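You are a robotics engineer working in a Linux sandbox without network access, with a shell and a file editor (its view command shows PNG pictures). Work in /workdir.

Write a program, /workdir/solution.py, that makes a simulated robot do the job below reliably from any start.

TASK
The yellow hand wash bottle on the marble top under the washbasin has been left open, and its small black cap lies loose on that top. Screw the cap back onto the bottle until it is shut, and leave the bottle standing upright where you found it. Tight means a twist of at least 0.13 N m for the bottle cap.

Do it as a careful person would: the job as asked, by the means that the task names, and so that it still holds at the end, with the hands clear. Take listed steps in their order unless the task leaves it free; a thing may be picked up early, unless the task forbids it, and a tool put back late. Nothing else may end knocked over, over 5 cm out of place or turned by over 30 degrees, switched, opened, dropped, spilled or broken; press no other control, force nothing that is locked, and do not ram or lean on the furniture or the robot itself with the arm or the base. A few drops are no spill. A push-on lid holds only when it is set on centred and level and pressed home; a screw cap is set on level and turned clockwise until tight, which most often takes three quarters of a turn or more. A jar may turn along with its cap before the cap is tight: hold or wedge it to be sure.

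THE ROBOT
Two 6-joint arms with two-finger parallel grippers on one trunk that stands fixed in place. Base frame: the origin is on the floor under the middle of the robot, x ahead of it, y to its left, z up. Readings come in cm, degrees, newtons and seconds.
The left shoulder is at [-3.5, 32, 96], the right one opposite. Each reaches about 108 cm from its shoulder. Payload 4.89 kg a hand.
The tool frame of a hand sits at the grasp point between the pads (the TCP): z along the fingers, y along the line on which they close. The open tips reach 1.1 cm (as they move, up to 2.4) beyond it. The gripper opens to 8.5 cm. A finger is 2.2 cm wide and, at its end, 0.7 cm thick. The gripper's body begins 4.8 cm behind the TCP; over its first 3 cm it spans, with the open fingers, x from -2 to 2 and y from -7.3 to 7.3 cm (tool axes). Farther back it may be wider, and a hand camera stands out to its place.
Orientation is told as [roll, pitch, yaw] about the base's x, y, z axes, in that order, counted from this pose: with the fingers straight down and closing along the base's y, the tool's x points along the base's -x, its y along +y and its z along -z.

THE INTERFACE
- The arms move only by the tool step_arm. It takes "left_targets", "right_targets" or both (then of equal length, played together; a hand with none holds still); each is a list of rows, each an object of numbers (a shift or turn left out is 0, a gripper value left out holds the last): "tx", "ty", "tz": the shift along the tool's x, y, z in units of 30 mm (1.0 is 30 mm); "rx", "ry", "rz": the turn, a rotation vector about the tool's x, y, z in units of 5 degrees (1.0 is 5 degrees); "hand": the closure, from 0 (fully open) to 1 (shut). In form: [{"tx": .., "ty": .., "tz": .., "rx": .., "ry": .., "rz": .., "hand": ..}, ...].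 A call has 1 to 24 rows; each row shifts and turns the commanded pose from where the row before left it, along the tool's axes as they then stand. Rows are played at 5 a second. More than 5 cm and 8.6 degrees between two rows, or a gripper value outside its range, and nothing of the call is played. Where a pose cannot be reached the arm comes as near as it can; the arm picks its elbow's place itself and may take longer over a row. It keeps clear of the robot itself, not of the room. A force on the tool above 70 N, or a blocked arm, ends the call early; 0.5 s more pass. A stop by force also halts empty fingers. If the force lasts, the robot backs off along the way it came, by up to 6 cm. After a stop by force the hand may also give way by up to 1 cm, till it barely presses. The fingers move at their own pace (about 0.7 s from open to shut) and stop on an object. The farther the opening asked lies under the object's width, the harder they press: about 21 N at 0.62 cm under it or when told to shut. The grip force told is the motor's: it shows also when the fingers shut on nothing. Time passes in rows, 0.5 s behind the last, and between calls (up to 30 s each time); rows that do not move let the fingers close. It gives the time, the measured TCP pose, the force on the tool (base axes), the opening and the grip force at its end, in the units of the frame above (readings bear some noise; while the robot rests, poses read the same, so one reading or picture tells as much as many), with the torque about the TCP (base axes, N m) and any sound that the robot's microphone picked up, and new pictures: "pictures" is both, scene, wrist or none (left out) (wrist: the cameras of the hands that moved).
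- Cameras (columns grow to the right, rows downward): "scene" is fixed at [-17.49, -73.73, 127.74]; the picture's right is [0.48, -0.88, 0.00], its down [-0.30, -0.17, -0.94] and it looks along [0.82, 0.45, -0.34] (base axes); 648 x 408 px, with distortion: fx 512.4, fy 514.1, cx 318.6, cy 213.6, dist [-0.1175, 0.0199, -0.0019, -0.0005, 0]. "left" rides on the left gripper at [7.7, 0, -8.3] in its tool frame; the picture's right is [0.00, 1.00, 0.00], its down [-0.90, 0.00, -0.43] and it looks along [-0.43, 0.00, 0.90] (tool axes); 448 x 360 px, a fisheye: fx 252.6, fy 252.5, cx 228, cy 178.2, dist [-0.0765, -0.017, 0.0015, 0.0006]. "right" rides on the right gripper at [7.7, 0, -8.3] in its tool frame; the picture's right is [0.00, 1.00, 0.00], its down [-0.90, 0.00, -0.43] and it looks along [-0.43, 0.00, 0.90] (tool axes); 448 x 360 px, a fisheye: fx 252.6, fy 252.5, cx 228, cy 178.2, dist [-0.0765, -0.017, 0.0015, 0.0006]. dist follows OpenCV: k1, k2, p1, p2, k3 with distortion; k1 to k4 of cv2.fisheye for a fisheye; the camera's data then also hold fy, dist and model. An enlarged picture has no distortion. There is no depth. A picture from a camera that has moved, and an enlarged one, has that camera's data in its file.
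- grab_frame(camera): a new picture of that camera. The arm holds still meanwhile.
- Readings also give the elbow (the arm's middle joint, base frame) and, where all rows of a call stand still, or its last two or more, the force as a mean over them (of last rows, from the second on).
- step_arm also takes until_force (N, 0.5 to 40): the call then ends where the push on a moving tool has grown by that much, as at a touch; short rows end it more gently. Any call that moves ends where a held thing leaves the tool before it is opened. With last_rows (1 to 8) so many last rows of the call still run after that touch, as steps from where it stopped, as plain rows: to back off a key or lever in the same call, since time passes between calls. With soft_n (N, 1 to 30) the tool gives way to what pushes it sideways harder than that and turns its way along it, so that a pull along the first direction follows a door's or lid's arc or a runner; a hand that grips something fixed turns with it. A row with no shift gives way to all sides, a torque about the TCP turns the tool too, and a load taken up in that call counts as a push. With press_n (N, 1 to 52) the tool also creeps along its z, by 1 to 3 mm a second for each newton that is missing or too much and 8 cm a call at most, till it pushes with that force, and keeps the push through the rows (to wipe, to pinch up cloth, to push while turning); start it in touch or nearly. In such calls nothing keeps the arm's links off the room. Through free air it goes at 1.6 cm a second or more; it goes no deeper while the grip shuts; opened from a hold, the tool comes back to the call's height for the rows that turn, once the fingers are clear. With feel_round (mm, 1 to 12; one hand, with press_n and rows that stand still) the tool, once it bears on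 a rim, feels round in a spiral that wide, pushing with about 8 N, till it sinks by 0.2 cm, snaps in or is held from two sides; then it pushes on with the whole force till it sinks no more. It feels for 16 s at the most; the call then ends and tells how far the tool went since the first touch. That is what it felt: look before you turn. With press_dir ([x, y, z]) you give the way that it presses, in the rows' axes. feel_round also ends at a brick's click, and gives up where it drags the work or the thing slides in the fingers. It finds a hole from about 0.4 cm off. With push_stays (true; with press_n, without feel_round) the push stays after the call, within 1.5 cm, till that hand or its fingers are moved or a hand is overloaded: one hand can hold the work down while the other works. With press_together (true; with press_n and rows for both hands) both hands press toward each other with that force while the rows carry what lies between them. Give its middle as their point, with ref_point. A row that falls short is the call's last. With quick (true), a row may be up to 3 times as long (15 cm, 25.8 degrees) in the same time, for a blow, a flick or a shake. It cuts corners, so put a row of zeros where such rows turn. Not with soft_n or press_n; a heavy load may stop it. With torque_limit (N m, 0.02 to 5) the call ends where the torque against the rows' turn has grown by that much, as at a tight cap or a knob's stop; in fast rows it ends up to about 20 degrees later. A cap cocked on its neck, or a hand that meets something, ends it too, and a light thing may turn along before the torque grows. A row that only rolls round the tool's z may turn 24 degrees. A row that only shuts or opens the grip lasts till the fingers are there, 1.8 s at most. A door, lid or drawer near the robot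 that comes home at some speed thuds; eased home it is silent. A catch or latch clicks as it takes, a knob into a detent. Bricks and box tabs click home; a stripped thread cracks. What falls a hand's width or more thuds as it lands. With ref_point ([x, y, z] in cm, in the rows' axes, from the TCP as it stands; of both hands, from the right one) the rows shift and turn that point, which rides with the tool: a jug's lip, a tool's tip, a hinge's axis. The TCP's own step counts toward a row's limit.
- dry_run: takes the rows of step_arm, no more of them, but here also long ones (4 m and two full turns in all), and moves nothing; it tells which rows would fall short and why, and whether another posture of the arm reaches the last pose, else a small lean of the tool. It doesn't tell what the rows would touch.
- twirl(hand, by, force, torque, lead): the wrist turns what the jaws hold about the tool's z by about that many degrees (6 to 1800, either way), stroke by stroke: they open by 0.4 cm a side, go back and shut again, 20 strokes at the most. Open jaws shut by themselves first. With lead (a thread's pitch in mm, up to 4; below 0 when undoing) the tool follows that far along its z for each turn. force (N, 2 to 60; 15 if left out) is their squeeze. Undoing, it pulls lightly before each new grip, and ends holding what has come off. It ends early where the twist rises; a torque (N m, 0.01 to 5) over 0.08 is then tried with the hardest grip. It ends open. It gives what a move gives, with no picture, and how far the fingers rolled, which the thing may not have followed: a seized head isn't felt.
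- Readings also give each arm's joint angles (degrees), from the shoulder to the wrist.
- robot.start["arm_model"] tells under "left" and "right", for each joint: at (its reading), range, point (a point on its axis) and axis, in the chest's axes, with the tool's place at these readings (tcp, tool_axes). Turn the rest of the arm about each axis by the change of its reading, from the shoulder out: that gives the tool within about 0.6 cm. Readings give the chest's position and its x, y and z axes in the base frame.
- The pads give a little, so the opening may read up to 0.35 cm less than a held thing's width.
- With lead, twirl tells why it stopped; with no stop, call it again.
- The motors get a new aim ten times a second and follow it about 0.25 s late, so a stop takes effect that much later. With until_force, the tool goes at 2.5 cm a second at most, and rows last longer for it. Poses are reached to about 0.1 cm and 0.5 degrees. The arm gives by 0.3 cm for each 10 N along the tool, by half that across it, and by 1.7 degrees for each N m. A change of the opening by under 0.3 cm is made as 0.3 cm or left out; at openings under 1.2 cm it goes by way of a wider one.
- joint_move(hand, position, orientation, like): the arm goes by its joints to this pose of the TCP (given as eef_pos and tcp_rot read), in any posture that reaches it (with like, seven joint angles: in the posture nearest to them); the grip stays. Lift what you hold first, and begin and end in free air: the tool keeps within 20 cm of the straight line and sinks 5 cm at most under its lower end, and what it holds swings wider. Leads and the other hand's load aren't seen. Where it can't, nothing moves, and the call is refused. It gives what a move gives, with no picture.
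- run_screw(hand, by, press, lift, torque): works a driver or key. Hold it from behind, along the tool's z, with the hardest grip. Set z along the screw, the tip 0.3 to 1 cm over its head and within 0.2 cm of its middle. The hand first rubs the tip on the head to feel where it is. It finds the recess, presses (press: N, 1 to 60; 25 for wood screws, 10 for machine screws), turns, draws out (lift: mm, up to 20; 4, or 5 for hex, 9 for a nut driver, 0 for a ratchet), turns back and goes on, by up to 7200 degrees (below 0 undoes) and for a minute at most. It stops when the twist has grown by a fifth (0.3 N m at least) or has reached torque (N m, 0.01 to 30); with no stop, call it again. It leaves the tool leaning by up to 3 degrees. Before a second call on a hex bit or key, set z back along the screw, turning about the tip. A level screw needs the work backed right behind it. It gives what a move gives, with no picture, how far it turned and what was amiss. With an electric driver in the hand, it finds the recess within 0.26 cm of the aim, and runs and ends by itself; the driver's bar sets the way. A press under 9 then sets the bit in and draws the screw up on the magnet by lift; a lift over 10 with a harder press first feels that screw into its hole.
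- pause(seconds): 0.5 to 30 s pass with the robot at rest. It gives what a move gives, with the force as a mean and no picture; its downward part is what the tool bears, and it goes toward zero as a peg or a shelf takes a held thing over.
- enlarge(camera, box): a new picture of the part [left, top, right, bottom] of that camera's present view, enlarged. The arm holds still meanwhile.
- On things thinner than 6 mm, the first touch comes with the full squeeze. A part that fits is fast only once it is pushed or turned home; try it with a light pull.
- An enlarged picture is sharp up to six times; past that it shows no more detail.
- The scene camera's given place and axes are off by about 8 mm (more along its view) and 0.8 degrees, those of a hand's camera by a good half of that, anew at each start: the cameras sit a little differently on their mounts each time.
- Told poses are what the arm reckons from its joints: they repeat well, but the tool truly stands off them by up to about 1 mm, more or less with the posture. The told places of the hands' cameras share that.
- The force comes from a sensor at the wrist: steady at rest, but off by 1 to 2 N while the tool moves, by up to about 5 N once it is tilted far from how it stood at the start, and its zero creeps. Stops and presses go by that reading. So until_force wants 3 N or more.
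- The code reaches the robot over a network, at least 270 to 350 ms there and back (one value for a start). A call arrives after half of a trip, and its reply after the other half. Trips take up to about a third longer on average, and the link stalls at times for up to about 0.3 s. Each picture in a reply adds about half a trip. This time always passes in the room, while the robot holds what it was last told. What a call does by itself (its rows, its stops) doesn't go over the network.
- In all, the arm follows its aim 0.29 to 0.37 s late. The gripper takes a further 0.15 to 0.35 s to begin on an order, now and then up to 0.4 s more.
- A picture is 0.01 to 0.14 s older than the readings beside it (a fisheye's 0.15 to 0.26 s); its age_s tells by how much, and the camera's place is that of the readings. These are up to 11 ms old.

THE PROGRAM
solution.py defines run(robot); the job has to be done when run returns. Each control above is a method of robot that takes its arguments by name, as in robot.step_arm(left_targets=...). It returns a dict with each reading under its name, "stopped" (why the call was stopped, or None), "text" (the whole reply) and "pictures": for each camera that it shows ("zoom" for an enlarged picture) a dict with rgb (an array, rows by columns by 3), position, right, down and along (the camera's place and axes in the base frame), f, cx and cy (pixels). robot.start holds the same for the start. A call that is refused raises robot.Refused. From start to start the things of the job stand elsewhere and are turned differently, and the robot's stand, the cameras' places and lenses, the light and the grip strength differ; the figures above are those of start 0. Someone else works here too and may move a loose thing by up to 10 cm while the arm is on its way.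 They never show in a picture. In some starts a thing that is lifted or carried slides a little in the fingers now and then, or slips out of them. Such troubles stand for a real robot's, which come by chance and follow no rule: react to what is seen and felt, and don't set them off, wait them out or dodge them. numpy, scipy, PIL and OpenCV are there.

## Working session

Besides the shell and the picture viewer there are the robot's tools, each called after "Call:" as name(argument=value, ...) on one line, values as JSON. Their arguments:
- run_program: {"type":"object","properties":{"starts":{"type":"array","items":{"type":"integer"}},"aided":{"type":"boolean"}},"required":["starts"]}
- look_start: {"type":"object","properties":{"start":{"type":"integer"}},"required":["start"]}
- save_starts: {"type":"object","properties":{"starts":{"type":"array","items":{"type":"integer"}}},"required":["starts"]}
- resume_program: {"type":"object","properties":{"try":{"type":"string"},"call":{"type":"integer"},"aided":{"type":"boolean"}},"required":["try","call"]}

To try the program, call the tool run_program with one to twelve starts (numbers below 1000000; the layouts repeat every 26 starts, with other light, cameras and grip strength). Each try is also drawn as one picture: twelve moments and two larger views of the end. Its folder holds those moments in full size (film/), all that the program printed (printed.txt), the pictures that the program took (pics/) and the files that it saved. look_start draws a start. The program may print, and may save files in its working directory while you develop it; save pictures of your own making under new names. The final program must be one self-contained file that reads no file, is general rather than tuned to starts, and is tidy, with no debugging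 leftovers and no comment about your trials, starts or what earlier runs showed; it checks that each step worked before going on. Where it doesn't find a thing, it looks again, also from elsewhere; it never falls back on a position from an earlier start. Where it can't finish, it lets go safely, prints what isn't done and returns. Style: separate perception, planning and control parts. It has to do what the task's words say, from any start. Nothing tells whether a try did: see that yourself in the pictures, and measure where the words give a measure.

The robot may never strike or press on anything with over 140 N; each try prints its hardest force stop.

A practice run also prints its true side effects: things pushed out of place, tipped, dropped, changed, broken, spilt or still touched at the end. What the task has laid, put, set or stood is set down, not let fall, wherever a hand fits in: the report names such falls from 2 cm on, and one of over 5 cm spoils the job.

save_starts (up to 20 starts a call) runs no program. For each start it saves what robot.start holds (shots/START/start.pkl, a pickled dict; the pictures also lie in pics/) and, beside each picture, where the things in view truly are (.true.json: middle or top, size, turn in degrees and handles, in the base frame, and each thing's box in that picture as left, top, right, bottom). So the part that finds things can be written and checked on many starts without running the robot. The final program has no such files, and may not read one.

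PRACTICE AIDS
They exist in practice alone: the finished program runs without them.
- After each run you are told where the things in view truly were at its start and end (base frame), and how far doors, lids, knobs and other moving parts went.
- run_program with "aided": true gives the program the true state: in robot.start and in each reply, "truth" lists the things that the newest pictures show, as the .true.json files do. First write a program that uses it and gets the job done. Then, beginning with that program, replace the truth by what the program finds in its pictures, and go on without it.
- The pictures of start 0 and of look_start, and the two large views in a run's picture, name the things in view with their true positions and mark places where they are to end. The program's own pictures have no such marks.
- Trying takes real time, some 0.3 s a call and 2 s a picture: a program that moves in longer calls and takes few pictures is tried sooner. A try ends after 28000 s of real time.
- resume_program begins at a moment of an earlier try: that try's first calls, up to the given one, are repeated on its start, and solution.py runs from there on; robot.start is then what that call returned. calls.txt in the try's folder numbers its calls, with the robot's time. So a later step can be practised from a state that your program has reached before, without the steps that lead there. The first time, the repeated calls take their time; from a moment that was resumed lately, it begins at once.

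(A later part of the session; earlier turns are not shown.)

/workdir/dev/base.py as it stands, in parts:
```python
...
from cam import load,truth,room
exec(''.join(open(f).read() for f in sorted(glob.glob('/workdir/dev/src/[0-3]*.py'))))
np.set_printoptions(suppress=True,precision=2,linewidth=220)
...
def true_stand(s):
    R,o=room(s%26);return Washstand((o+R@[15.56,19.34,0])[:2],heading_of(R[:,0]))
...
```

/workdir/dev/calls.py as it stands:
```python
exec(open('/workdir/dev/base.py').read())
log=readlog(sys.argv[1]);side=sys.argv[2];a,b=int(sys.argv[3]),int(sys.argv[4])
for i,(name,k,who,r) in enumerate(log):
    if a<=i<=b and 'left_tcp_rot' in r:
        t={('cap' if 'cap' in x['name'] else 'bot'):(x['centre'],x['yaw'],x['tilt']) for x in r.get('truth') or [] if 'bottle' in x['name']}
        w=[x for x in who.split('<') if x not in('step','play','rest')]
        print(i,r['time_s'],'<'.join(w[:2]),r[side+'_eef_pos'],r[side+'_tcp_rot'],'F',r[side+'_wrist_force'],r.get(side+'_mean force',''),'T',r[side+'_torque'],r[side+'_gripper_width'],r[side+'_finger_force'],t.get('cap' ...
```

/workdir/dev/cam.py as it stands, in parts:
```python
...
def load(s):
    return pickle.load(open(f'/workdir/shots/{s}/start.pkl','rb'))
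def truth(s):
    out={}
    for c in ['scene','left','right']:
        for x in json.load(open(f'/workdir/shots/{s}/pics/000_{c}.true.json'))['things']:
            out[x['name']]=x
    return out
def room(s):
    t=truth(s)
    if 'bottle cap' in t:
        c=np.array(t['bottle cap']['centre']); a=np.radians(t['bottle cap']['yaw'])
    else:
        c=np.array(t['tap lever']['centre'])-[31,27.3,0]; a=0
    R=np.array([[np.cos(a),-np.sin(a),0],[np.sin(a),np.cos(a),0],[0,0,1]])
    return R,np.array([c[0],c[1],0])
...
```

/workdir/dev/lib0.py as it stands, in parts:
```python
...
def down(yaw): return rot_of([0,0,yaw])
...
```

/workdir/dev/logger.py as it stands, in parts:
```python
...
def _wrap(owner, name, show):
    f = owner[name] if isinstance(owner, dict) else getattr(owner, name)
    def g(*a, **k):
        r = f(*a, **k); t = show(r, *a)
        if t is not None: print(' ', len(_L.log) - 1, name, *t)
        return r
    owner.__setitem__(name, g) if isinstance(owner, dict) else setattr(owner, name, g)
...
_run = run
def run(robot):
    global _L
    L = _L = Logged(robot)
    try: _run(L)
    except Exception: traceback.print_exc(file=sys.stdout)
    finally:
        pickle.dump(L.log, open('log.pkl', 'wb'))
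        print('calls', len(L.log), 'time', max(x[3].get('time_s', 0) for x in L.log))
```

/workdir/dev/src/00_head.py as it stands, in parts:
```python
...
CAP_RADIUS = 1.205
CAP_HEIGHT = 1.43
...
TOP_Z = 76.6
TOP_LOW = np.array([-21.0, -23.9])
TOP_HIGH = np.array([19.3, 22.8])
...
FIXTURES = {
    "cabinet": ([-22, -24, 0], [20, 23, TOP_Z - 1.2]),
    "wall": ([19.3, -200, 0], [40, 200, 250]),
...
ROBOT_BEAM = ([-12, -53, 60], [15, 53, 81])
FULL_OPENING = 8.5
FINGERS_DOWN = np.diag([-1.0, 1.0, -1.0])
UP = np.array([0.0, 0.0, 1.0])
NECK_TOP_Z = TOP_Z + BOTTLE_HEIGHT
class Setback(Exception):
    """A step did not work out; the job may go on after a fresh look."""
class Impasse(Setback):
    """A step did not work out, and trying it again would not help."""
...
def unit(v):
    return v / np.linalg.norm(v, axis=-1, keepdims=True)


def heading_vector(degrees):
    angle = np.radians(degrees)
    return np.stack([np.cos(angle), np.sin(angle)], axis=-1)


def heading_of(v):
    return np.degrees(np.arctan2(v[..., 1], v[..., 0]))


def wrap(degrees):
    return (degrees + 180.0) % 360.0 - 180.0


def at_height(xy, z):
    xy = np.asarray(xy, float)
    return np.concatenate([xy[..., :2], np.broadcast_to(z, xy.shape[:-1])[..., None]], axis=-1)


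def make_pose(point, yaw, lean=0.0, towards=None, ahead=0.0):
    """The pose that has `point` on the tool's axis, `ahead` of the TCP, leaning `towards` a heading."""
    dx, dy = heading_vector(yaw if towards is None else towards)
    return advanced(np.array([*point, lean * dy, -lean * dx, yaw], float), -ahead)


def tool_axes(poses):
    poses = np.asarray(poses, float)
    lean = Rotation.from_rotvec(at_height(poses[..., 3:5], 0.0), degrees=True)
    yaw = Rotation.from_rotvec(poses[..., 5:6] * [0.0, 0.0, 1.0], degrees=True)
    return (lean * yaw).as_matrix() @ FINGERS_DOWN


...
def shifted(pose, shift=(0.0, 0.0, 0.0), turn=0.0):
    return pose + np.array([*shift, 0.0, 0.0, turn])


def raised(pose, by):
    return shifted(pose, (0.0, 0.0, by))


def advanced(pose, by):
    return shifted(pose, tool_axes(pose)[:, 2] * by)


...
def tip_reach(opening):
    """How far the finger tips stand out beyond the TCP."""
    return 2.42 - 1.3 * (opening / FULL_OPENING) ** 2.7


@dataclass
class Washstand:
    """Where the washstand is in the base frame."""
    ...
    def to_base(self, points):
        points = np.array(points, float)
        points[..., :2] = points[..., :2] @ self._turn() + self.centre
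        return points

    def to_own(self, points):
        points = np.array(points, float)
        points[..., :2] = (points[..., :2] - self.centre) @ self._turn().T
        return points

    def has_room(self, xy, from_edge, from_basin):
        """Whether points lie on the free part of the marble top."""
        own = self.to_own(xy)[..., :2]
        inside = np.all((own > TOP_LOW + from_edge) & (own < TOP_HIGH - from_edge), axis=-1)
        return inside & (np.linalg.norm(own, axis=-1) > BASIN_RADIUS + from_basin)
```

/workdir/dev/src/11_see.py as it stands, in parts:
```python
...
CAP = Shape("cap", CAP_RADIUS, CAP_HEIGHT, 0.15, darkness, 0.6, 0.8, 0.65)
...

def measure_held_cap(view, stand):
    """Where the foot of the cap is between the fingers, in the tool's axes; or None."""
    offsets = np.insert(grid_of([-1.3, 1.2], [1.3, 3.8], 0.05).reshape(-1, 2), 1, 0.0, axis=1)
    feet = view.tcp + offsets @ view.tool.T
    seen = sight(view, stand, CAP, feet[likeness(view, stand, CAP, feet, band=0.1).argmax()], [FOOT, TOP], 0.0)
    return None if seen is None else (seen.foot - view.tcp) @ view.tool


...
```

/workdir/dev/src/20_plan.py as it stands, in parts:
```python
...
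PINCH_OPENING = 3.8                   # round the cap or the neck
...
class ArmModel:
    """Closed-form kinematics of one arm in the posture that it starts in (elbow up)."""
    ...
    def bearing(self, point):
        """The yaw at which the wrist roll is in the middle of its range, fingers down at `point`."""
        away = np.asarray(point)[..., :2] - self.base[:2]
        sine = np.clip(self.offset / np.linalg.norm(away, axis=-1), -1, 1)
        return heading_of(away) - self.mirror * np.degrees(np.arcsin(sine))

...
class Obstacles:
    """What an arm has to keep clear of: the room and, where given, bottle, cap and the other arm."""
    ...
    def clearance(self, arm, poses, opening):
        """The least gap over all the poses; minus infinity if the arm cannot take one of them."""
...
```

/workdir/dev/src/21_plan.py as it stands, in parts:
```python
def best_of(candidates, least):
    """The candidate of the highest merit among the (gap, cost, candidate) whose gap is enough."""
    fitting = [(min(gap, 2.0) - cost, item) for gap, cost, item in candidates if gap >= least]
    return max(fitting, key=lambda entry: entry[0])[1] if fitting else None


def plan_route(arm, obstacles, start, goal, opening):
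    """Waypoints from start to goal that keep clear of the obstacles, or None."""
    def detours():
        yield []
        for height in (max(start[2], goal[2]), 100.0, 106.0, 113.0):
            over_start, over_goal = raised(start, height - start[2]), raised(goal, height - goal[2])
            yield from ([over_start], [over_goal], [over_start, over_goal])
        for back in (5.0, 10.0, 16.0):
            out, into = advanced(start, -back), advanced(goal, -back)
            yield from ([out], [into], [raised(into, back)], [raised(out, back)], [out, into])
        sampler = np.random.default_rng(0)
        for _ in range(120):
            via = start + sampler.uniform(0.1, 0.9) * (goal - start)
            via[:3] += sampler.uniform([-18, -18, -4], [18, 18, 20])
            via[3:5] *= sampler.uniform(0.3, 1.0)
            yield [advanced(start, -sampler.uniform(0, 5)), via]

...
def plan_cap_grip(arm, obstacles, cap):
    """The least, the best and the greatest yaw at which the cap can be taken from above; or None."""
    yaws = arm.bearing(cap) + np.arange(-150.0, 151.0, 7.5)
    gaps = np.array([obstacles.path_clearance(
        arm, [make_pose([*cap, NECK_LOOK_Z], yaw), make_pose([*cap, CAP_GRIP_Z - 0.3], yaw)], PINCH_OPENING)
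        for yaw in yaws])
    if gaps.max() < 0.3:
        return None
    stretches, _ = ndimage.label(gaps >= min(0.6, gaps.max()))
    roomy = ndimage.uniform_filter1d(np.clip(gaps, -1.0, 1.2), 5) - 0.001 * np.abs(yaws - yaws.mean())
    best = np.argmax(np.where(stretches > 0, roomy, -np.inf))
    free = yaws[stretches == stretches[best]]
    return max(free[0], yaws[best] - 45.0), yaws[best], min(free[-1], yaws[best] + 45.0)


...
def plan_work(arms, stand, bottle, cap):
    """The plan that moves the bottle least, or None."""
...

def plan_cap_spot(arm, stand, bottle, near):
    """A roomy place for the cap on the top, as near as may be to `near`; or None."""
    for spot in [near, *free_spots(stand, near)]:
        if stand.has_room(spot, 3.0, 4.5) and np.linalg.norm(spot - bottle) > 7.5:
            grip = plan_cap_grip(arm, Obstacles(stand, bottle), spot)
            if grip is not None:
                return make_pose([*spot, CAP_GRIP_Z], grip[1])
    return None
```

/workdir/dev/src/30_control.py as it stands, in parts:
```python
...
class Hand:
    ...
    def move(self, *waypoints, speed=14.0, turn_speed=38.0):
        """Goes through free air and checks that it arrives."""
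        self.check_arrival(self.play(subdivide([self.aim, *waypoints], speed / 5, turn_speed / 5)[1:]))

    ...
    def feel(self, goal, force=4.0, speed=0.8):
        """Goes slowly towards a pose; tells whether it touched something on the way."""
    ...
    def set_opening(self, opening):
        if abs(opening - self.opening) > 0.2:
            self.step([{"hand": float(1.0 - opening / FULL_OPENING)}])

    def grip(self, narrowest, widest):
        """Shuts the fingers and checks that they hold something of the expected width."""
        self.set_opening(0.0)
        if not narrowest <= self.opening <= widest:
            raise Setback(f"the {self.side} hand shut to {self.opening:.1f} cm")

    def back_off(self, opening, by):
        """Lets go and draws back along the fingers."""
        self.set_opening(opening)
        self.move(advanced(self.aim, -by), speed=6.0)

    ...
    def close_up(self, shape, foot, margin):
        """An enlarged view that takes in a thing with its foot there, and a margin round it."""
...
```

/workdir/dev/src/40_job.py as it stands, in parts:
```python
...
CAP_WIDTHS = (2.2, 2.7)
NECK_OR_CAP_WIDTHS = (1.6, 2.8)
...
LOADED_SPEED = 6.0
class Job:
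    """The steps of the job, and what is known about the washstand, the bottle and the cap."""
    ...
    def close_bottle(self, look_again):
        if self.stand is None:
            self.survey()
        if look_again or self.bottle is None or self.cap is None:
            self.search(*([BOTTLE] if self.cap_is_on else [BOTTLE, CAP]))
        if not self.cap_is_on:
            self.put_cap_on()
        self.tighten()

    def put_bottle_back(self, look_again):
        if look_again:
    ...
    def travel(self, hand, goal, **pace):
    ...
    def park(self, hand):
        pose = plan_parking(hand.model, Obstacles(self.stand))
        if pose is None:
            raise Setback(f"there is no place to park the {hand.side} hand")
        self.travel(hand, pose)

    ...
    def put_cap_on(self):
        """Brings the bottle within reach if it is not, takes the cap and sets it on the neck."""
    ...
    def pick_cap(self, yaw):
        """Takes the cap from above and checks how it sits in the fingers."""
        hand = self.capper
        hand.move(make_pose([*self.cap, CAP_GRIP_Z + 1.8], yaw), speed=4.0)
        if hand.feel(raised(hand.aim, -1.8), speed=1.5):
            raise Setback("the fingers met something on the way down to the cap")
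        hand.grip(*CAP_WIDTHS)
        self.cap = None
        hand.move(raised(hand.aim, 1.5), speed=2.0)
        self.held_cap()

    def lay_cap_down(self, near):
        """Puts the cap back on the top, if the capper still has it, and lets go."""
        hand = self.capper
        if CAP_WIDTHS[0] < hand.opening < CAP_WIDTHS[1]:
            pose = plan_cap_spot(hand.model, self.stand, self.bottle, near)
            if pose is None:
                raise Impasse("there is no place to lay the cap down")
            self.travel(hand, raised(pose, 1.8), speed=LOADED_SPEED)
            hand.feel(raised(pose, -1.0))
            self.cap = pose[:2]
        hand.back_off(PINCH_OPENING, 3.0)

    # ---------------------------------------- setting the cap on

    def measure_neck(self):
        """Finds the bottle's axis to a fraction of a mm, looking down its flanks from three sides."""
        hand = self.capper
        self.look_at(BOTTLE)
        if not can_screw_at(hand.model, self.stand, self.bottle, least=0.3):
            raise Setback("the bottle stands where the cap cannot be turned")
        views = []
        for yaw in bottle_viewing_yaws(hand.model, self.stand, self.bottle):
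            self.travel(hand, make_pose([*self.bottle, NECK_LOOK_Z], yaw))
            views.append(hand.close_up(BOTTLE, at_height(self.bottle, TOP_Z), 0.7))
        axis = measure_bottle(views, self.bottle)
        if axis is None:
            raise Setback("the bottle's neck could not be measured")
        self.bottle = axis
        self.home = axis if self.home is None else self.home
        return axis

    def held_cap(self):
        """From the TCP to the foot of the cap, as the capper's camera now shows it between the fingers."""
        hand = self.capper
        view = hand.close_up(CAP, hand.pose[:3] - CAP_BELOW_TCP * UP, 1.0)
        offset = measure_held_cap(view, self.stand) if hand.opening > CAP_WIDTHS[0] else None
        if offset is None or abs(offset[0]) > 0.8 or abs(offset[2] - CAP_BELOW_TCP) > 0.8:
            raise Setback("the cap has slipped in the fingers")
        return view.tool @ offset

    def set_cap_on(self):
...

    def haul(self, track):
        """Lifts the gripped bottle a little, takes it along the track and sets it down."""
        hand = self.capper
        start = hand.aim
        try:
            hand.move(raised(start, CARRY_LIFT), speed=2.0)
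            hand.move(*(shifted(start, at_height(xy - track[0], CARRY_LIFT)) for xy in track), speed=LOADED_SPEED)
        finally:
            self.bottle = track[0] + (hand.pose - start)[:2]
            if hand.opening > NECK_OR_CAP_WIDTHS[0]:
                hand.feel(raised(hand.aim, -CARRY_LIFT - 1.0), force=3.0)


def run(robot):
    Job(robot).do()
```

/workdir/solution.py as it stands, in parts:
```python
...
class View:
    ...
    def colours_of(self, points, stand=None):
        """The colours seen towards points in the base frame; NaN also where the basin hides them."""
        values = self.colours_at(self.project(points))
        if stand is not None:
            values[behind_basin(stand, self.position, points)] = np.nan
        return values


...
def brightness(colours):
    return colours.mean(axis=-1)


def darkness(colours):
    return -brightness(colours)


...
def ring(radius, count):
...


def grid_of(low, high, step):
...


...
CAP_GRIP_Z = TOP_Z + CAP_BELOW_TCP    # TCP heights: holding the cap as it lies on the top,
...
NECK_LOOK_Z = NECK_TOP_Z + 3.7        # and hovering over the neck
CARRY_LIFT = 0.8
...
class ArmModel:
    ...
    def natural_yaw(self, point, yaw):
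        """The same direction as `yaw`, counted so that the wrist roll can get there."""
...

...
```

View /workdir/dev/a.png

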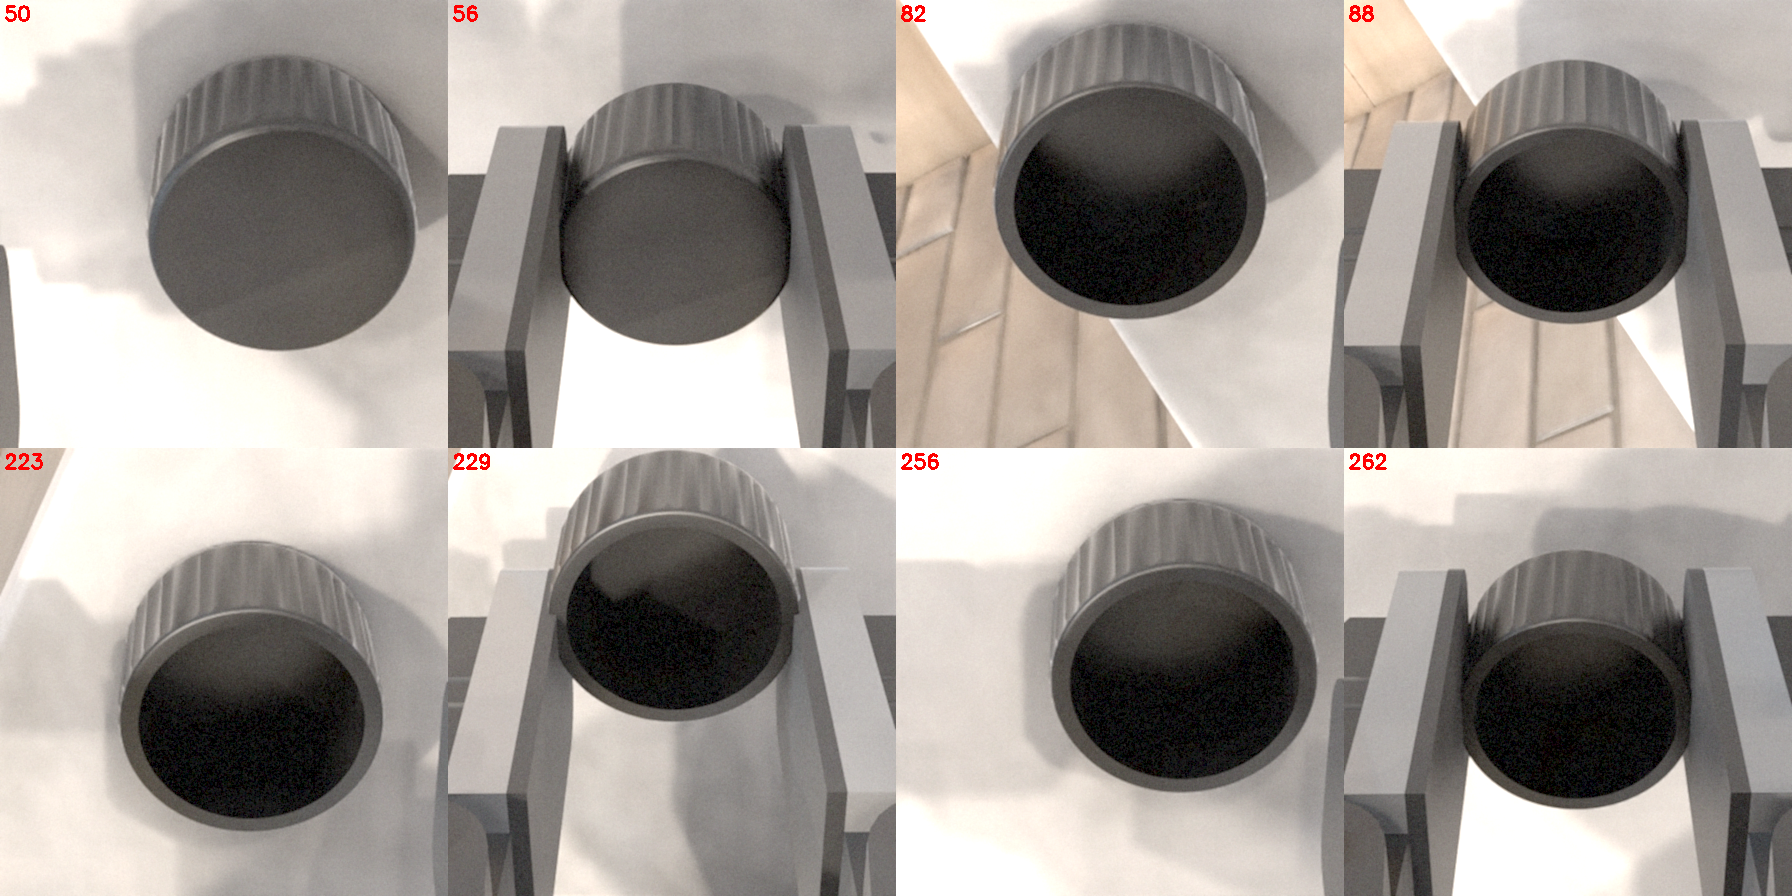

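```bash
cd /workdir; python dev/calls.py 021_start4 left 50 62; cat runs/019_start3/printed.txt | head -30; ls runs/021_start4/film; sed -n 1,5p runs/021_start4/calls.txt
```

```text
51 112.6 move<pick_cap [55.11, -0.0, 81.1] [-0.2, -0.1, -29.3] F [-0.4, -0.4, 0.3]  T [0.06, -0.06, 0.02] 3.83 0.0 ([55.0, 0.0, 77.3], 0.0, 0) ([70.2, -1.4, 85.0], -113.0, 0) 
52 114.8 feel<pick_cap [55.1, -0.02, 79.32] [-0.2, -0.1, -29.3] F [-0.3, -0.1, 0.3]  T [0.02, -0.03, 0.03] 3.83 0.1 ([55.0, 0.0, 77.3], 0.0, 0) ([70.2, -1.4, 85.0], -113.0, 0) 
53 116.4 set_opening<grip [55.1, -0.02, 79.32] [-0.2, -0.1, -29.3] F [-0.4, 0.0, 0.4] [-0.2, -0.03, 0.32] T [0.01, -0.04, 0.03] 2.41 34.0 ([55.0, 0.0, 77.3], 0.0, 0) ([70.2, -1.4, 85.0], -113.0, 0) 
54 118.2 move<pick_cap [55.05, -0.04, 80.82] [-0.2, 0.0, -29.3] F [-0.1, -0.4, -0.2]  T [0.05, -0.01, 0.0] 2.41 33.9 ([55.0, 0.0, 78.9], 0.0, 0) ([70.2, -1.4, 85.0], -113.0, 0) 
55 119.6 close_up<held_cap [55.06, -0.04, 80.82] [-0.2, -0.1, -29.3] F [-0.3, 0.0, -0.6] [-0.31, -0.2, -0.52] T [0.01, -0.04, 0.0] 2.41 33.8 ([55.0, 0.0, 78.9], 0.0, 0) ([70.2, -1.4, 85.0], -113.0, 0) 
57 122.1 move<travel [55.02, 0.02, 86.95] [-0.2, -0.1, -29.3] F [-0.4, -0.2, -0.3]  T [0.03, -0.04, 0.02] 0.0 27.2 ([59.9, -3.2, 77.3], 117.0, 180) ([70.2, -1.4, 85.0], -113.0, 0) stopped in row 6 (left hand): 
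58 123.9 set_opening<back_off [55.03, 0.02, 86.97] [-0.2, 0.0, -29.3] F [-0.2, -0.3, -0.3] [-0.38, -0.17, -0.38] T [0.04, 0.0, 0.01] 3.8 0.0 ([59.9, -3.2, 77.3], 117.0, 180) ([70.2, -1.4, 85.0], -113.0, 0) 
59 125.6 move<back_off [55.04, 0.02, 89.94] [-0.2, -0.1, -29.3] F [-0.5, -0.2, -0.5]  T [0.04, -0.05, 0.02] 3.8 0.0 ([59.9, -3.2, 77.3], 117.0, 180) ([70.2, -1.4, 85.0], -113.0, 0) 
60 128.1 move<travel [56.24, -3.73, 108.01] [-0.1, -15.1, 0.2] F [-0.7, -0.3, -0.7]  T [0.04, -0.09, 0.01] 3.8 0.0 ([59.9, -3.2, 77.3], 117.0, 180) ([70.2, -1.4, 85.0], -113.0, 0) 
61 129.4 picture<search [56.23, -3.73, 107.99] [-0.1, -15.1, 0.2] F [-0.7, -0.2, -1.0] [-0.42, -0.19, -0.79] T [0.03, -0.1, 0.01] 3.8 0.0 ([59.9, -3.2, 77.3], 117.0, 180) ([70.2, -1.4, 85.0], -113.0, 0) 
plan WorkPlan(capper='right', holder='left', capping_spot=array([84.181, -7.079]), holding_spot=array([79.511, -6.94 ]))
      TRUTH 1 7.0 tle [83.3, -6.1, 85.0] -24.0 0
      TRUTH 3 12.3 cap [65.0, -5.0, 77.3] 0.0 0
glance [83.549 -6.702] [65.188 -5.648]
calibrated [65.036 -4.972] [-0.54   0.022 -0.013 -0.303 -0.033 -0.103] 0.00677613628771976
glance [83.488 -6.066] [65.108 -5.01 ]
stand Washstand(centre=array([80.449, 14.266]), yaw=np.float64(-0.48182037862890426))
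plan WorkPlan(capper='right', holder='left', capping_spot=array([83.488, -6.066]), holding_spot=array([78.773, -6.621]))
glance [83.46  -6.086] [65.111 -5.025]
cap [65.039 -4.978 76.6  ] [-0.394  0.124  0.029 -0.13  -0.331  0.047] 0.02128169637524357
      INHAND 34 67.3 cap [0.04 0.01 1.86 0.1 ] ['pick_cap', 'put_cap_on']
      STOP 35 stopped in row 10 (right hand): the held thing left the tool; the commanded pose is now the measured one
Setback: the right hand did not arrive (stopped in row 10 (right hand): the held thing left the tool; the commanded pose is now the measured one).
plan None
glance [83.347 -6.14 ] None
plan None
glance [83.365 -6.153] None
plan None
glance [83.373 -6.146] None
plan None
glance [83.36  -6.144] None
plan None
glance [83.378 -6.145] None
plan None
glance [83.376 -6.147] None
Setback: no way was found to bring cap and bottle together.
plan None
glance [83.341 -6.139] None
plan None
glance [83.357 -6.145] None
00_0s.png
01_55s.png
02_109s.png
03_185s.png
04_286s.png
05_448s.png
06_612s.png
07_801s.png
08_990s.png
09_1220s.png
10_1501s.png
11_1771s.png
1 7.1 s step_arm
2 9.0 s step_arm
3 12.2 s step_arm
4 13.6 s pause
5 13.9 s grab_frame
```

```bash
cd /workdir; cat dev/tplan.py; cat > dev/q.py <<'E'
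exec(open('/workdir/dev/base.py').read())
for s in range(14):
    d=load(s);st=true_stand(s);b=np.array(truth(s)['hand wash bottle']['centre'][:2]);c=room(s)[1][:2]
    arms={k:ArmModel(d,k) for k in('left','right')}
    p=plan_work(arms,st,b,c);A=arms[p.capper];ob=Obstacles(st,p.capping_spot)
    print(s,p.capper)
    for lean in (-45,-30,-15,0,30,45,60):
        row=''
        for yaw in A.bearing(c)+np.arange(-165,166,15):
            g=make_pose([*c,TOP_Z+1.0],yaw,lean,ahead=2.3)
            gap=ob.clearance(A,np.array([g,advanced(g,-3),raised(g,2)]),PINCH_OPENING)
            row+='#' if gap>0.6 else '+' if gap>0.2 else '.' if np.isfinite(gap) else ' '
        print('%4d |%s|'%(lean,row))
E
python dev/q.py > dev/o.txt; python - <<'E'
L=open('/workdir/dev/o.txt').read().split('\n')
B=[L[i:i+8] for i in range(0,112,8)]
for k in range(0,14,5):
    for r in range(8): print('  '.join(b[r].ljust(31) for b in B[k:k+5]))
E
```

```text
exec(open('/workdir/dev/base.py').read())
np.set_printoptions(suppress=True,precision=1,linewidth=200)
for s in range(14):
    d=load(s);st=true_stand(s);o=room(s)[1]
    b=np.array(truth(s)['hand wash bottle']['centre'][:2]);c=o[:2]
    arms={k:ArmModel(d,k) for k in ('left','right')}
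    t=time.time();p=plan_work(arms,st,b,c);t=time.time()-t
    if p is None: print(s,'NONE');continue
    A=arms[p.capper];H=arms[p.holder]
    g=plan_hold(H,A,st,p.holding_spot,0.3)
    cg=plan_cap_grip(A,Obstacles(st,p.capping_spot),c)
    back=None
    if p.holding_spot is not b:
        back=plan_carry(A,Obstacles(st),plan_track(st,p.holding_spot,eased_spot(st,b)))
    cam=View(d['pictures'][p.capper],np.array([*d[p.capper+'_eef_pos'],0,0,0.]));vw=[]
    for th in ([(BOTTLE,b)],[(BOTTLE,b),(CAP,c)]):
        q=plan_view(A,cam,st,th);v=cam.carried_to(q);v.mask_spheres(placed_hand(q[None],3.8)[0]);vw.append([round(float(share_in_view(v,st,*x)),2) for x in th])
    print(s,p.capper,st.to_own(b),st.to_own(p.capping_spot),st.to_own(p.holding_spot),'hold yaw',round(g[5]-st.yaw),'lean',round(np.hypot(*g[3:5])),'cap',np.array(cg)-st.yaw,'back',None if back is None else (round(np.hypot(*back[3:5])),round(back[5]-st.yaw)),vw,'t %.1f'%t)
0 right                          1 left                           2 left                           3 left                           4 left                         
 -45 |    ####.........  ### |    -45 |#####  ####..........+#|    -45 |#####          ......+#|    -45 |#####          .......#|    -45 |#####  ####...........#| 
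 -30 |    ####..........+### |    -30 |###########+.........+#|    -30 |########+    ........+#|    -30 |##########  ..........#|    -30 |############..........#| 
 -15 |########+.........#####|    -15 |###########+.........+#|    -15 |###########..........+#|    -15 |############.........+#|    -15 |############.........+#| 
   0 |....+#################.|      0 |#......+###############|      0 |........##############+|      0 |........###############|      0 |##......###############| 
  30 | .....+###      ####.. |     30 |.........+#############|     30 | ........+##########+  |     30 |..........############ |     30 |..........#############| 
  45 | .....+###      ####.. |     45 | ........+############ |     45 |   ......+#########    |     45 |   .......#########    |     45 | .........############ | 
  60 |  ....          ####.  |     60 | ........+#####   ##   |     60 |    ......#####        |     60 |   .......#####        |     60 | .........#####   ###  | 
5 left                           6 right                          7 right                          8 left                           9 left                         
 -45 |#####  ####..........##|    -45 |     #+..........  ##  |    -45 |    ####+........  ### |    -45 |#####  #      .......+#|    -45 |#####  ####...........#| 
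 -30 |###########..........##|    -30 |     #.............##  |    -30 |   #####+.........+####|    -30 |###########+.........+#|    -30 |############..........#| 
 -15 |###########+.........##|    -15 |   ###..+..........####|    -15 |########+.........+####|    -15 |###########+.........+#|    -15 |############.........+#| 
   0 |#......################|      0 |.....###############...|      0 |.....#################+|      0 |#+......###############|      0 |##......###############| 
  30 |.........##############|     30 | ......##        #.... |     30 | .....+####    #####+. |     30 |.........+#############|     30 |..........#############| 
  45 | ........############# |     45 | ......##        #+... |     45 | .....+###      ####+. |     45 |  .......+##########   |     45 | .........############ | 
  60 | ........######   ###  |     60 |  ....          ###..  |     60 |  ....   #      ####.  |     60 |   .......#####   #    |     60 | .........#####   ###  | 
10 left                          11 left                          12 left                          13 left                        
 -45 |#####  ###  ..........#|    -45 |#####  #+............+#|    -45 |##### ####..........###|    -45 |##### #####............| 
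 -30 |############..........#|    -30 |########.............+#|    -30 |##########..........###|    -30 |###########............| 
 -15 |############.........+#|    -15 |...+###..............+#|    -15 |##########+.........###|    -15 |#############.........+| 
   0 |#+......###############|      0 |.........+#+...+#....+#|      0 |......#################|      0 |#........##############| 
  30 |..........#############|     30 |.........+##########...|     30 |........##############.|     30 |...........############| 
  45 | .........############ |     45 | ........+##########+. |     45 | .......############## |     45 | ..........########### | 
  60 |  ........#####   ##   |     60 | ........+#####   ##   |     60 | .......######    ##.. |     60 | .............    #### | 
```

```bash
cd /workdir; cp -r dev/src dev/src_v21; python - <<'E'
def sub(p,a,b,n=1):
    p='dev/src/'+p;s=open(p).read();assert s.count(a)==n,(p,a,s.count(a));open(p,'w').write(s.replace(a,b))
def between(p,a,b,new):
    p='dev/src/'+p;s=open(p).read();i=s.index(a);j=s.index(b,i) if b else len(s);open(p,'w').write(s[:i]+new+s[j:])

sub('00_head.py','[20, 23, TOP_Z - 1.2]','[20, 23, TOP_Z]')
sub('00_head.py','FULL_OPENING = 8.5\n','FULL_OPENING = 8.5\nFINGER_WIDTH = 2.2\n')
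sub('00_head.py','''@dataclass
class Washstand:''','''def cap_extent(cosine):
    """How far the cap reaches from its middle in a direction with this cosine to its axis."""
    return CAP_HEIGHT / 2 * np.abs(cosine) + CAP_RADIUS * np.sqrt(np.maximum(1.0 - np.square(cosine), 0.0))


def resting_middle(xy, rise):
    """The middle of the cap on the top, where `rise` is the upward part of its axis."""
    return at_height(xy, TOP_Z + cap_extent(rise))


@dataclass
class Washstand:''')

sub('11_see.py','''def measure_held_cap(view, stand):''','''def match_lying_cap(view, near, axis, reach, band):
    """The highest likeness of the cap's silhouette round a place, if its axis is this; and where it is."""
    middle, around = resting_middle(near, axis[2]), ring(1.0, 36)
    sight_line = unit(middle - view.position)
    across = unit(np.cross(sight_line, view.axes[:, 1]))
    outward = around @ [across, np.cross(sight_line, across)]
    radii = (cap_extent(outward @ axis) / np.maximum(around @ around.T, 1e-6)).min(axis=1)
    middles = middle + at_height(grid_of([-reach] * 2, [reach] * 2, band / 2).reshape(-1, 1, 2), 0.0)
    inside, outside = (view.colours_of(middles + (radii + side * band)[:, None] * outward) for side in (-1, 1))
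    scores = np.nan_to_num(np.clip(darkness(inside - outside) / CAP.contrast, -1.0, 1.0)).mean(axis=1)
    return scores.max(), middles[scores > scores.max() - 0.01, 0, :2].mean(axis=0)


def shows_hollow(view, place):
    """Whether the flat-lying cap shows a rim round a darker hollow, rather than its lid."""
    outward = heading_vector(heading_of(place - view.position[:2]) + np.linspace(-70.0, 70.0, 15))
    radii = CAP_RADIUS - np.arange(0.55, 0.0, -0.02)
    levels = brightness(view.colours_of(at_height(place + radii[:, None, None] * outward, TOP_Z + CAP_HEIGHT)))
    return levels


def examine_cap(view, near):
    """Where the cap lies and its axis from the open end to the lid (either way, on its side); or None."""
    matches = []
    for axis in [UP, *at_height(heading_vector(np.arange(0.0, 180.0, 10.0)), 0.0)]:
        rough = match_lying_cap(view, near, axis, 2.4, 0.4)[1]
        matches.append((*match_lying_cap(view, rough, axis, 0.4, 0.1), axis))
    score, place, axis = max(matches, key=lambda match: match[0])
    if score < 0.5:
        return None
    return place, -axis if axis is UP and False else axis


def measure_held_cap(view, stand):''')

sub('21_plan.py','for height in (max(start[2], goal[2]), 100.0, 106.0, 113.0):','for height in (*(max(start[2], goal[2]) + np.array([0.0, 3.0, 7.0])), 100.0, 106.0, 113.0):')
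sub('21_plan.py','make_pose([*cap, CAP_GRIP_Z - 0.3], yaw)','make_pose([*cap, CAP_GRIP_Z + 1.2], yaw)')
between('21_plan.py','def plan_cap_spot(',None,'''def cap_spots(stand, bottle, near):
    """The roomy corners of the top where the cap can be laid down or turned over, the nearest first."""
    low, high = TOP_LOW + 5.0, TOP_HIGH - 5.0
    corners = stand.to_base([(x, y) for x in (low[0], high[0]) for y in (low[1], high[1])])
    return sorted((spot for spot in corners if np.linalg.norm(spot - bottle) > 6.0),
                  key=lambda spot: np.linalg.norm(spot - near))


def cap_stances(arm, obstacles, place, yaws):
    """The (gap, yaw, lean) in which the fingers get at a cap there, their closing line being level."""
    stances = []
    for yaw in yaws:
        for lean in np.arange(-45.0, 61.0, 15.0):
            pose = make_pose([*place, TOP_Z + 2.0], yaw, lean, ahead=2.3)
            gap = obstacles.clearance(arm, np.array([pose, advanced(pose, -3.0), raised(pose, 2.0)]), PINCH_OPENING)
            if gap >= 0.5:
                stances.append((gap, yaw, lean))
    return stances


def cap_seat(leans, heights):
    """Where between the pads (tool axes) the cap's middle keeps the leaning fingers off the top; or None."""
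    seats = grid_of([-0.6, 1.8], [0.65, 2.5], 0.05).reshape(-1, 2)
    cosine, sine = heading_vector(np.array(leans)).T
    depths = (tip_reach(2 * CAP_RADIUS) - seats[:, 1:]) * cosine + FINGER_WIDTH / 2 * np.abs(sine) + seats[:, :1] * sine
    room = (np.array(heights) - depths).min(axis=1)
    best = np.argmax(10.0 * np.minimum(room, 0.2) - seats[:, 1] - np.abs(seats[:, 0]) / 2)
    return np.insert(seats[best], 1, 0.0) if room[best] > 0.12 else None


def plan_cap_move(arm, obstacles, cap, axis, spot):
    """Poses to take the cap and to lay it on the spot, up to a quarter turn nearer upright; or None.

    The third item is its axis as it is laid down.
    """
    yaws = arm.bearing(cap) + np.arange(-165.0, 166.0, 15.0)
    if abs(axis[2]) < 0.5:
        yaws = [arm.natural_yaw(cap, heading_of(side * axis)) for side in (1, -1)]
    layings = cap_stances(arm, obstacles, spot, arm.bearing(spot) + np.arange(-165.0, 166.0, 15.0))
    options = []
    for gap, yaw, lean in cap_stances(arm, obstacles, cap, yaws):
        pitch = np.degrees(np.arctan2(axis[:2] @ heading_vector(yaw), axis[2]))
        for end_gap, end_yaw, end_lean in layings:
            tilt = abs(wrap(pitch + lean - end_lean))
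            quarters = round(tilt / 90.0)
            if abs(tilt - 90.0 * quarters) < (31.0, 16.0, 1.0)[quarters]:
                effort = abs(tilt - 90.0 * quarters) / 30 + abs(end_yaw - yaw) / 200 + np.hypot(lean, end_lean) / 100
                options.append((10.0 * quarters + effort - min(gap, end_gap, 1.0), yaw, lean, end_yaw, end_lean, tilt))
    for _, yaw, lean, end_yaw, end_lean, tilt in sorted(options):
        middles = resting_middle(cap, axis[2]), resting_middle(spot, np.cos(np.radians(tilt)))
        seat = cap_seat([lean, end_lean], [middle[2] - TOP_Z for middle in middles])
        if seat is not None:
            take, lay = make_pose(middles[0], yaw, lean), make_pose(middles[1], end_yaw, end_lean)
            take, lay = (shifted(pose, -tool_axes(pose) @ seat) for pose in (take, lay))
            return take, lay, tool_axes(lay) @ tool_axes(take).T @ axis
    return None


def plan_cap_look(arm, obstacles, cap):
    """A pose, as low as may be, from which the camera looks at the cap past the basin; or None."""
    facing = heading_of(obstacles.stand.centre - cap)
    candidates = []
    for back in (6.0, 11.0, NECK_LOOK_Z - TOP_Z):
        for turn in (0.0, -30.0, 30.0, -60.0, 60.0):
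            for lean in (0.0, 15.0):
                pose = make_pose([*cap, TOP_Z], arm.natural_yaw(cap, facing + turn), lean, ahead=back)
                cost = back / 4 + abs(turn) / 100 + lean / 30
                candidates.append((obstacles.clearance(arm, pose[None], PINCH_OPENING), cost, pose))
    return best_of(candidates, 1.0)


''')

between('30_control.py','    def grip(self','    def back_off','''    def grip(self, narrowest, widest, gently=False):
        """Shuts the fingers and checks that they hold something of the expected width."""
        self.set_opening(narrowest - 0.15 if gently else 0.0)
        if not narrowest <= self.opening <= widest:
            raise Setback(f"the {self.side} hand shut to {self.opening:.1f} cm")

''')

sub('40_job.py','''        if not self.cap_is_on:
            self.put_cap_on()
''','''        if not self.cap_is_on:
            if look_again and self.capper is not None:
                self.right_cap()
            self.put_cap_on()
''')
sub('40_job.py','''        hand.grip(*CAP_WIDTHS)
        self.cap = None''','''        hand.grip(*CAP_WIDTHS, gently=True)
        self.cap = None''')
between('40_job.py','    def lay_cap_down','    # ---------------------------------------- setting the cap on','''    def lay_cap_down(self, near):
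        """Puts the cap back on the top, if the capper still has it, and lets go."""
        hand = self.capper
        if CAP_WIDTHS[0] < hand.opening < CAP_WIDTHS[1]:
            for spot in [*cap_spots(self.stand, self.bottle, near)[:1], near]:
                yaws = plan_cap_grip(hand.model, Obstacles(self.stand, self.bottle), spot)
                if yaws is not None:
                    self.lower_cap(make_pose([*spot, CAP_GRIP_Z], yaws[1]))
                    self.cap = spot
                    break
            else:
                raise Impasse("there is no place to lay the cap down")
        hand.back_off(PINCH_OPENING, 3.0)

    def lower_cap(self, pose):
        """Takes the held cap to a pose on the top, feeling for the top over the last bit."""
        self.travel(self.capper, raised(pose, 2.5), speed=LOADED_SPEED)
        self.capper.move(raised(pose, 0.8), speed=3.0)
        if not self.capper.feel(raised(pose, -1.0), force=3.0):
            raise Setback("the cap did not meet the top")

    # ---------------------------------------- righting a fallen cap

    def right_cap(self):
        """Moves and turns the cap, if need be, until it stands lid up where it can be taken from above."""
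        hand, laid_axis = self.capper, UP
        self.park(self.holder)
        hand.set_opening(PINCH_OPENING)
        obstacles = Obstacles(self.stand, self.bottle)
        for _ in range(6):
            axis = self.inspect_cap()
            if axis[2] > 0.5 and plan_cap_grip(hand.model, obstacles, self.cap) is not None:
                return
            if axis[:2] @ laid_axis[:2] < 0.0:
                axis = -axis
            for spot in cap_spots(self.stand, self.bottle, self.cap):
                if move := plan_cap_move(hand.model, obstacles, self.cap, axis, spot):
                    break
            else:
                raise Impasse("the cap lies where it cannot be taken")
            take, lay, laid_axis = move
            self.shift_cap(take, lay)
            self.cap = spot
        raise Setback("the cap does not come to stand upright")

    def inspect_cap(self):
        """Looks at the cap from close by, brings its place up to date and tells its axis."""
        hand = self.capper
        pose = plan_cap_look(hand.model, Obstacles(self.stand, self.bottle), self.cap)
        if pose is None:
            raise Impasse("the cap lies where it cannot be looked at")
        self.travel(hand, pose)
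        found = examine_cap(hand.close_up(CAP, at_height(self.cap, TOP_Z), 1.8), self.cap)
        if found is None:
            raise Setback("the cap is no longer where it was")
        self.cap, axis = found
        return axis

    def shift_cap(self, take, lay):
        """Takes the cap in one pose and lays it down in another."""
        hand = self.capper
        self.travel(hand, advanced(take, -3.5))
        try:
            if hand.feel(take, speed=1.5):
                raise Setback("the fingers met something on the way to the cap")
            hand.grip(CAP_WIDTHS[0], 3.0, gently=True)
            self.cap = None
            hand.move(raised(hand.aim, 2.5), speed=3.0)
            self.lower_cap(lay)
        finally:
            hand.back_off(PINCH_OPENING, 3.5)

''')
between('40_job.py','    def haul(self','def run(robot)','''    def haul(self, track):
        """Lifts the gripped bottle a little, takes it along the track and sets it down."""
        hand = self.capper
        start = hand.aim
        poses = [shifted(start, at_height(xy - track[0], CARRY_LIFT)) for xy in track]
        for way in (poses, poses[::-1]):
            try:
                hand.move(way[0], speed=2.0)
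                hand.move(*way[1:], speed=LOADED_SPEED)
            finally:
                self.bottle = track[0] + (hand.pose - start)[:2]
                is_held = hand.opening > NECK_OR_CAP_WIDTHS[0]
                is_down = not is_held or hand.feel(raised(hand.aim, -CARRY_LIFT - 1.0), force=3.0)
            if is_down and way is poses:
                return
        raise Setback("the bottle found nothing to stand on and was taken back")


''')
E
cat >> dev/logger.py <<'E'

_wrap(_G, 'examine_cap', lambda r, v, n: (r, 'true', _L.last.get('bottle cap')))
_wrap(_G, 'plan_cap_move', lambda r, *a: (r and [x.round(1) for x in r],))
E
cat > dev/toss.py <<'E'

# ---- development only: put the cap down badly once, so as to practise the righting
_set = Job.set_cap_on
def _toss(job):
    if getattr(job, 'tossed', 0) >= TOSSES: return _set(job)
    job.tossed = getattr(job, 'tossed', 0) + 1
    h = job.capper; rng = np.random.default_rng(int(abs(job.robot.start['pictures']['left']['rgb'].astype(int).sum())) + job.tossed)
    ob = Obstacles(job.stand, job.bottle); here = h.aim[:2].copy()
    h.feel(raised(h.aim, -2.5)); h.back_off(PINCH_OPENING, 3.0); job.cap = here
    axis = UP
    for turn in range(rng.choice(TURNS)):
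        for _ in range(40):
            spot = cap_spots(job.stand, job.bottle, here)[0] + rng.uniform(-7, 7, 2) * SPREAD
            if not job.stand.has_room(spot, 2.0, 1.6) or np.linalg.norm(spot - job.bottle) < 5: continue
            if move := plan_cap_move(h.model, ob, job.cap, -axis, spot): break
        print('TOSS to', job.stand.to_own(spot).round(1))
        job.shift_cap(*move[:2]); job.cap = spot
        a = job.inspect_cap(); axis = a if a @ move[2] < 0 else -a
        if abs(move[2][2]) > 0.7: break
    raise Setback('tossed')
Job.set_cap_on = _toss
TOSSES, TURNS, SPREAD = 1, [2], 0.0
E
cat > dev/build.sh <<'E'
#!/bin/sh
cd /workdir
if [ "$1" = final ]; then cat dev/src/[0-9]*.py > solution.py; else cat dev/src/[0-9]*.py dev/logger.py $1 > solution.py; fi
python -c "import ast;ast.parse(open('solution.py').read())"; wc -l solution.py
E
cat > dev/tmove.py <<'E'
exec(open('/workdir/dev/base.py').read())
np.set_printoptions(precision=1)
for s in range(14):
    d=load(s);st=true_stand(s);b=np.array(truth(s)['hand wash bottle']['centre'][:2]);c=room(s)[1][:2]
    arms={k:ArmModel(d,k) for k in('left','right')}
    p=plan_work(arms,st,b,c);A=arms[p.capper];ob=Obstacles(st,p.capping_spot)
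    axis=-UP;out=[];t=time.time()
    for k in range(4):
        spot=cap_spots(st,p.capping_spot,c)[0]
        m=plan_cap_move(A,ob,c,axis,spot)
        if m is None: out.append(None);break
        r=plan_route(A,ob,raised(m[0],2.5),raised(m[1],2.5),2.4)
        sl=lambda q:int(round(q[3]*np.sin(np.radians(q[5]))-q[4]*np.cos(np.radians(q[5]))))
        out.append((sl(m[0]),sl(m[1]),round(m[1][5]-m[0][5]),'tilt',round(np.degrees(np.arccos(np.clip(m[2][2],-1,1)))),None if r is None else round(max(x[2] for x in r)-TOP_Z,1)))
        c=spot;axis=m[2]
        if axis[2]>0.7: break
        axis=at_height(unit(axis[:2]),0) if axis[2]>-0.7 else -UP
    print(s,out,'%.1f'%(time.time()-t),plan_cap_look(A,ob,c))
E
python dev/tmove.py
```

```text
0 [(-45, 45, 1, 'tilt', 90, np.float64(12.6)), (-45, 45, 0, 'tilt', 0, np.float64(12.6))] 0.7 [ 42.4 -41.8  82.6   0.    0.    4.8]
1 [(-45, 45, 0, 'tilt', 90, np.float64(12.6)), (-45, 45, 0, 'tilt', 0, np.float64(12.6))] 0.8 [59.6  5.4 82.6  0.   0.  49.8]
2 [(60, -30, -45, 'tilt', 90, np.float64(6.0)), (0, 60, -75, 'tilt', 30, np.float64(5.5))] 0.8 [69.6  0.4 82.6  0.   0.  49.8]
3 [(60, -30, -15, 'tilt', 90, np.float64(6.0)), (0, 60, -45, 'tilt', 30, np.float64(4.4))] 0.7 [64.6 -4.6 82.6  0.   0.  49.8]
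4 [(-45, 45, 0, 'tilt', 90, np.float64(12.6)), (-45, 45, 0, 'tilt', 0, np.float64(12.6))] 0.9 [54.6  0.4 82.6  0.   0.  49.8]
5 [(-45, 45, 0, 'tilt', 90, np.float64(8.6)), (-45, 45, 0, 'tilt', 0, np.float64(12.6))] 0.9 [59.6 10.4 82.6  0.   0.  49.8]
6 [(60, -30, 16, 'tilt', 90, np.float64(13.0)), (15, -45, 0, 'tilt', 30, np.float64(8.5))] 0.6 [ 38.9 -45.3  82.6   0.    0.    4.8]
7 [(-45, 45, 1, 'tilt', 90, np.float64(12.6)), (-45, 45, 0, 'tilt', 0, np.float64(12.6))] 0.8 [ 46.  -45.3  82.6   0.    0.    4.8]
8 [(-30, 60, 0, 'tilt', 90, np.float64(12.3)), (-30, 60, 0, 'tilt', 0, np.float64(9.0))] 0.7 [64.6  0.4 82.6  0.   0.  49.8]
9 [(-45, 45, 0, 'tilt', 90, np.float64(12.6)), (-45, 45, 0, 'tilt', 0, np.float64(12.6))] 0.9 [54.6  0.4 82.6  0.   0.  49.8]
10 [(-30, 60, 0, 'tilt', 90, np.float64(12.3)), (-30, 60, 0, 'tilt', 0, np.float64(9.0))] 0.8 [59.6  0.4 82.6  0.   0.  49.8]
11 [(45, -45, -45, 'tilt', 90, np.float64(5.6)), (-30, -30, 0, 'tilt', 90, np.float64(5.2)), (-30, -30, 0, 'tilt', 90, np.float64(5.2)), (-30, -30, 0, 'tilt', 90, np.float64(5.2))] 1.2 [58.6  4.3 82.4 11.4 -9.7 49.8]
12 [(-45, 45, 0, 'tilt', 90, np.float64(5.6)), (-45, 45, 0, 'tilt', 0, np.float64(8.6))] 0.9 [54.6 25.4 82.6  0.   0.  49.8]
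13 [(45, -45, -15, 'tilt', 90, np.float64(5.6)), (0, 60, -15, 'tilt', 30, np.float64(4.4))] 0.7 [34.6 -4.6 82.6  0.   0.  49.8]
```

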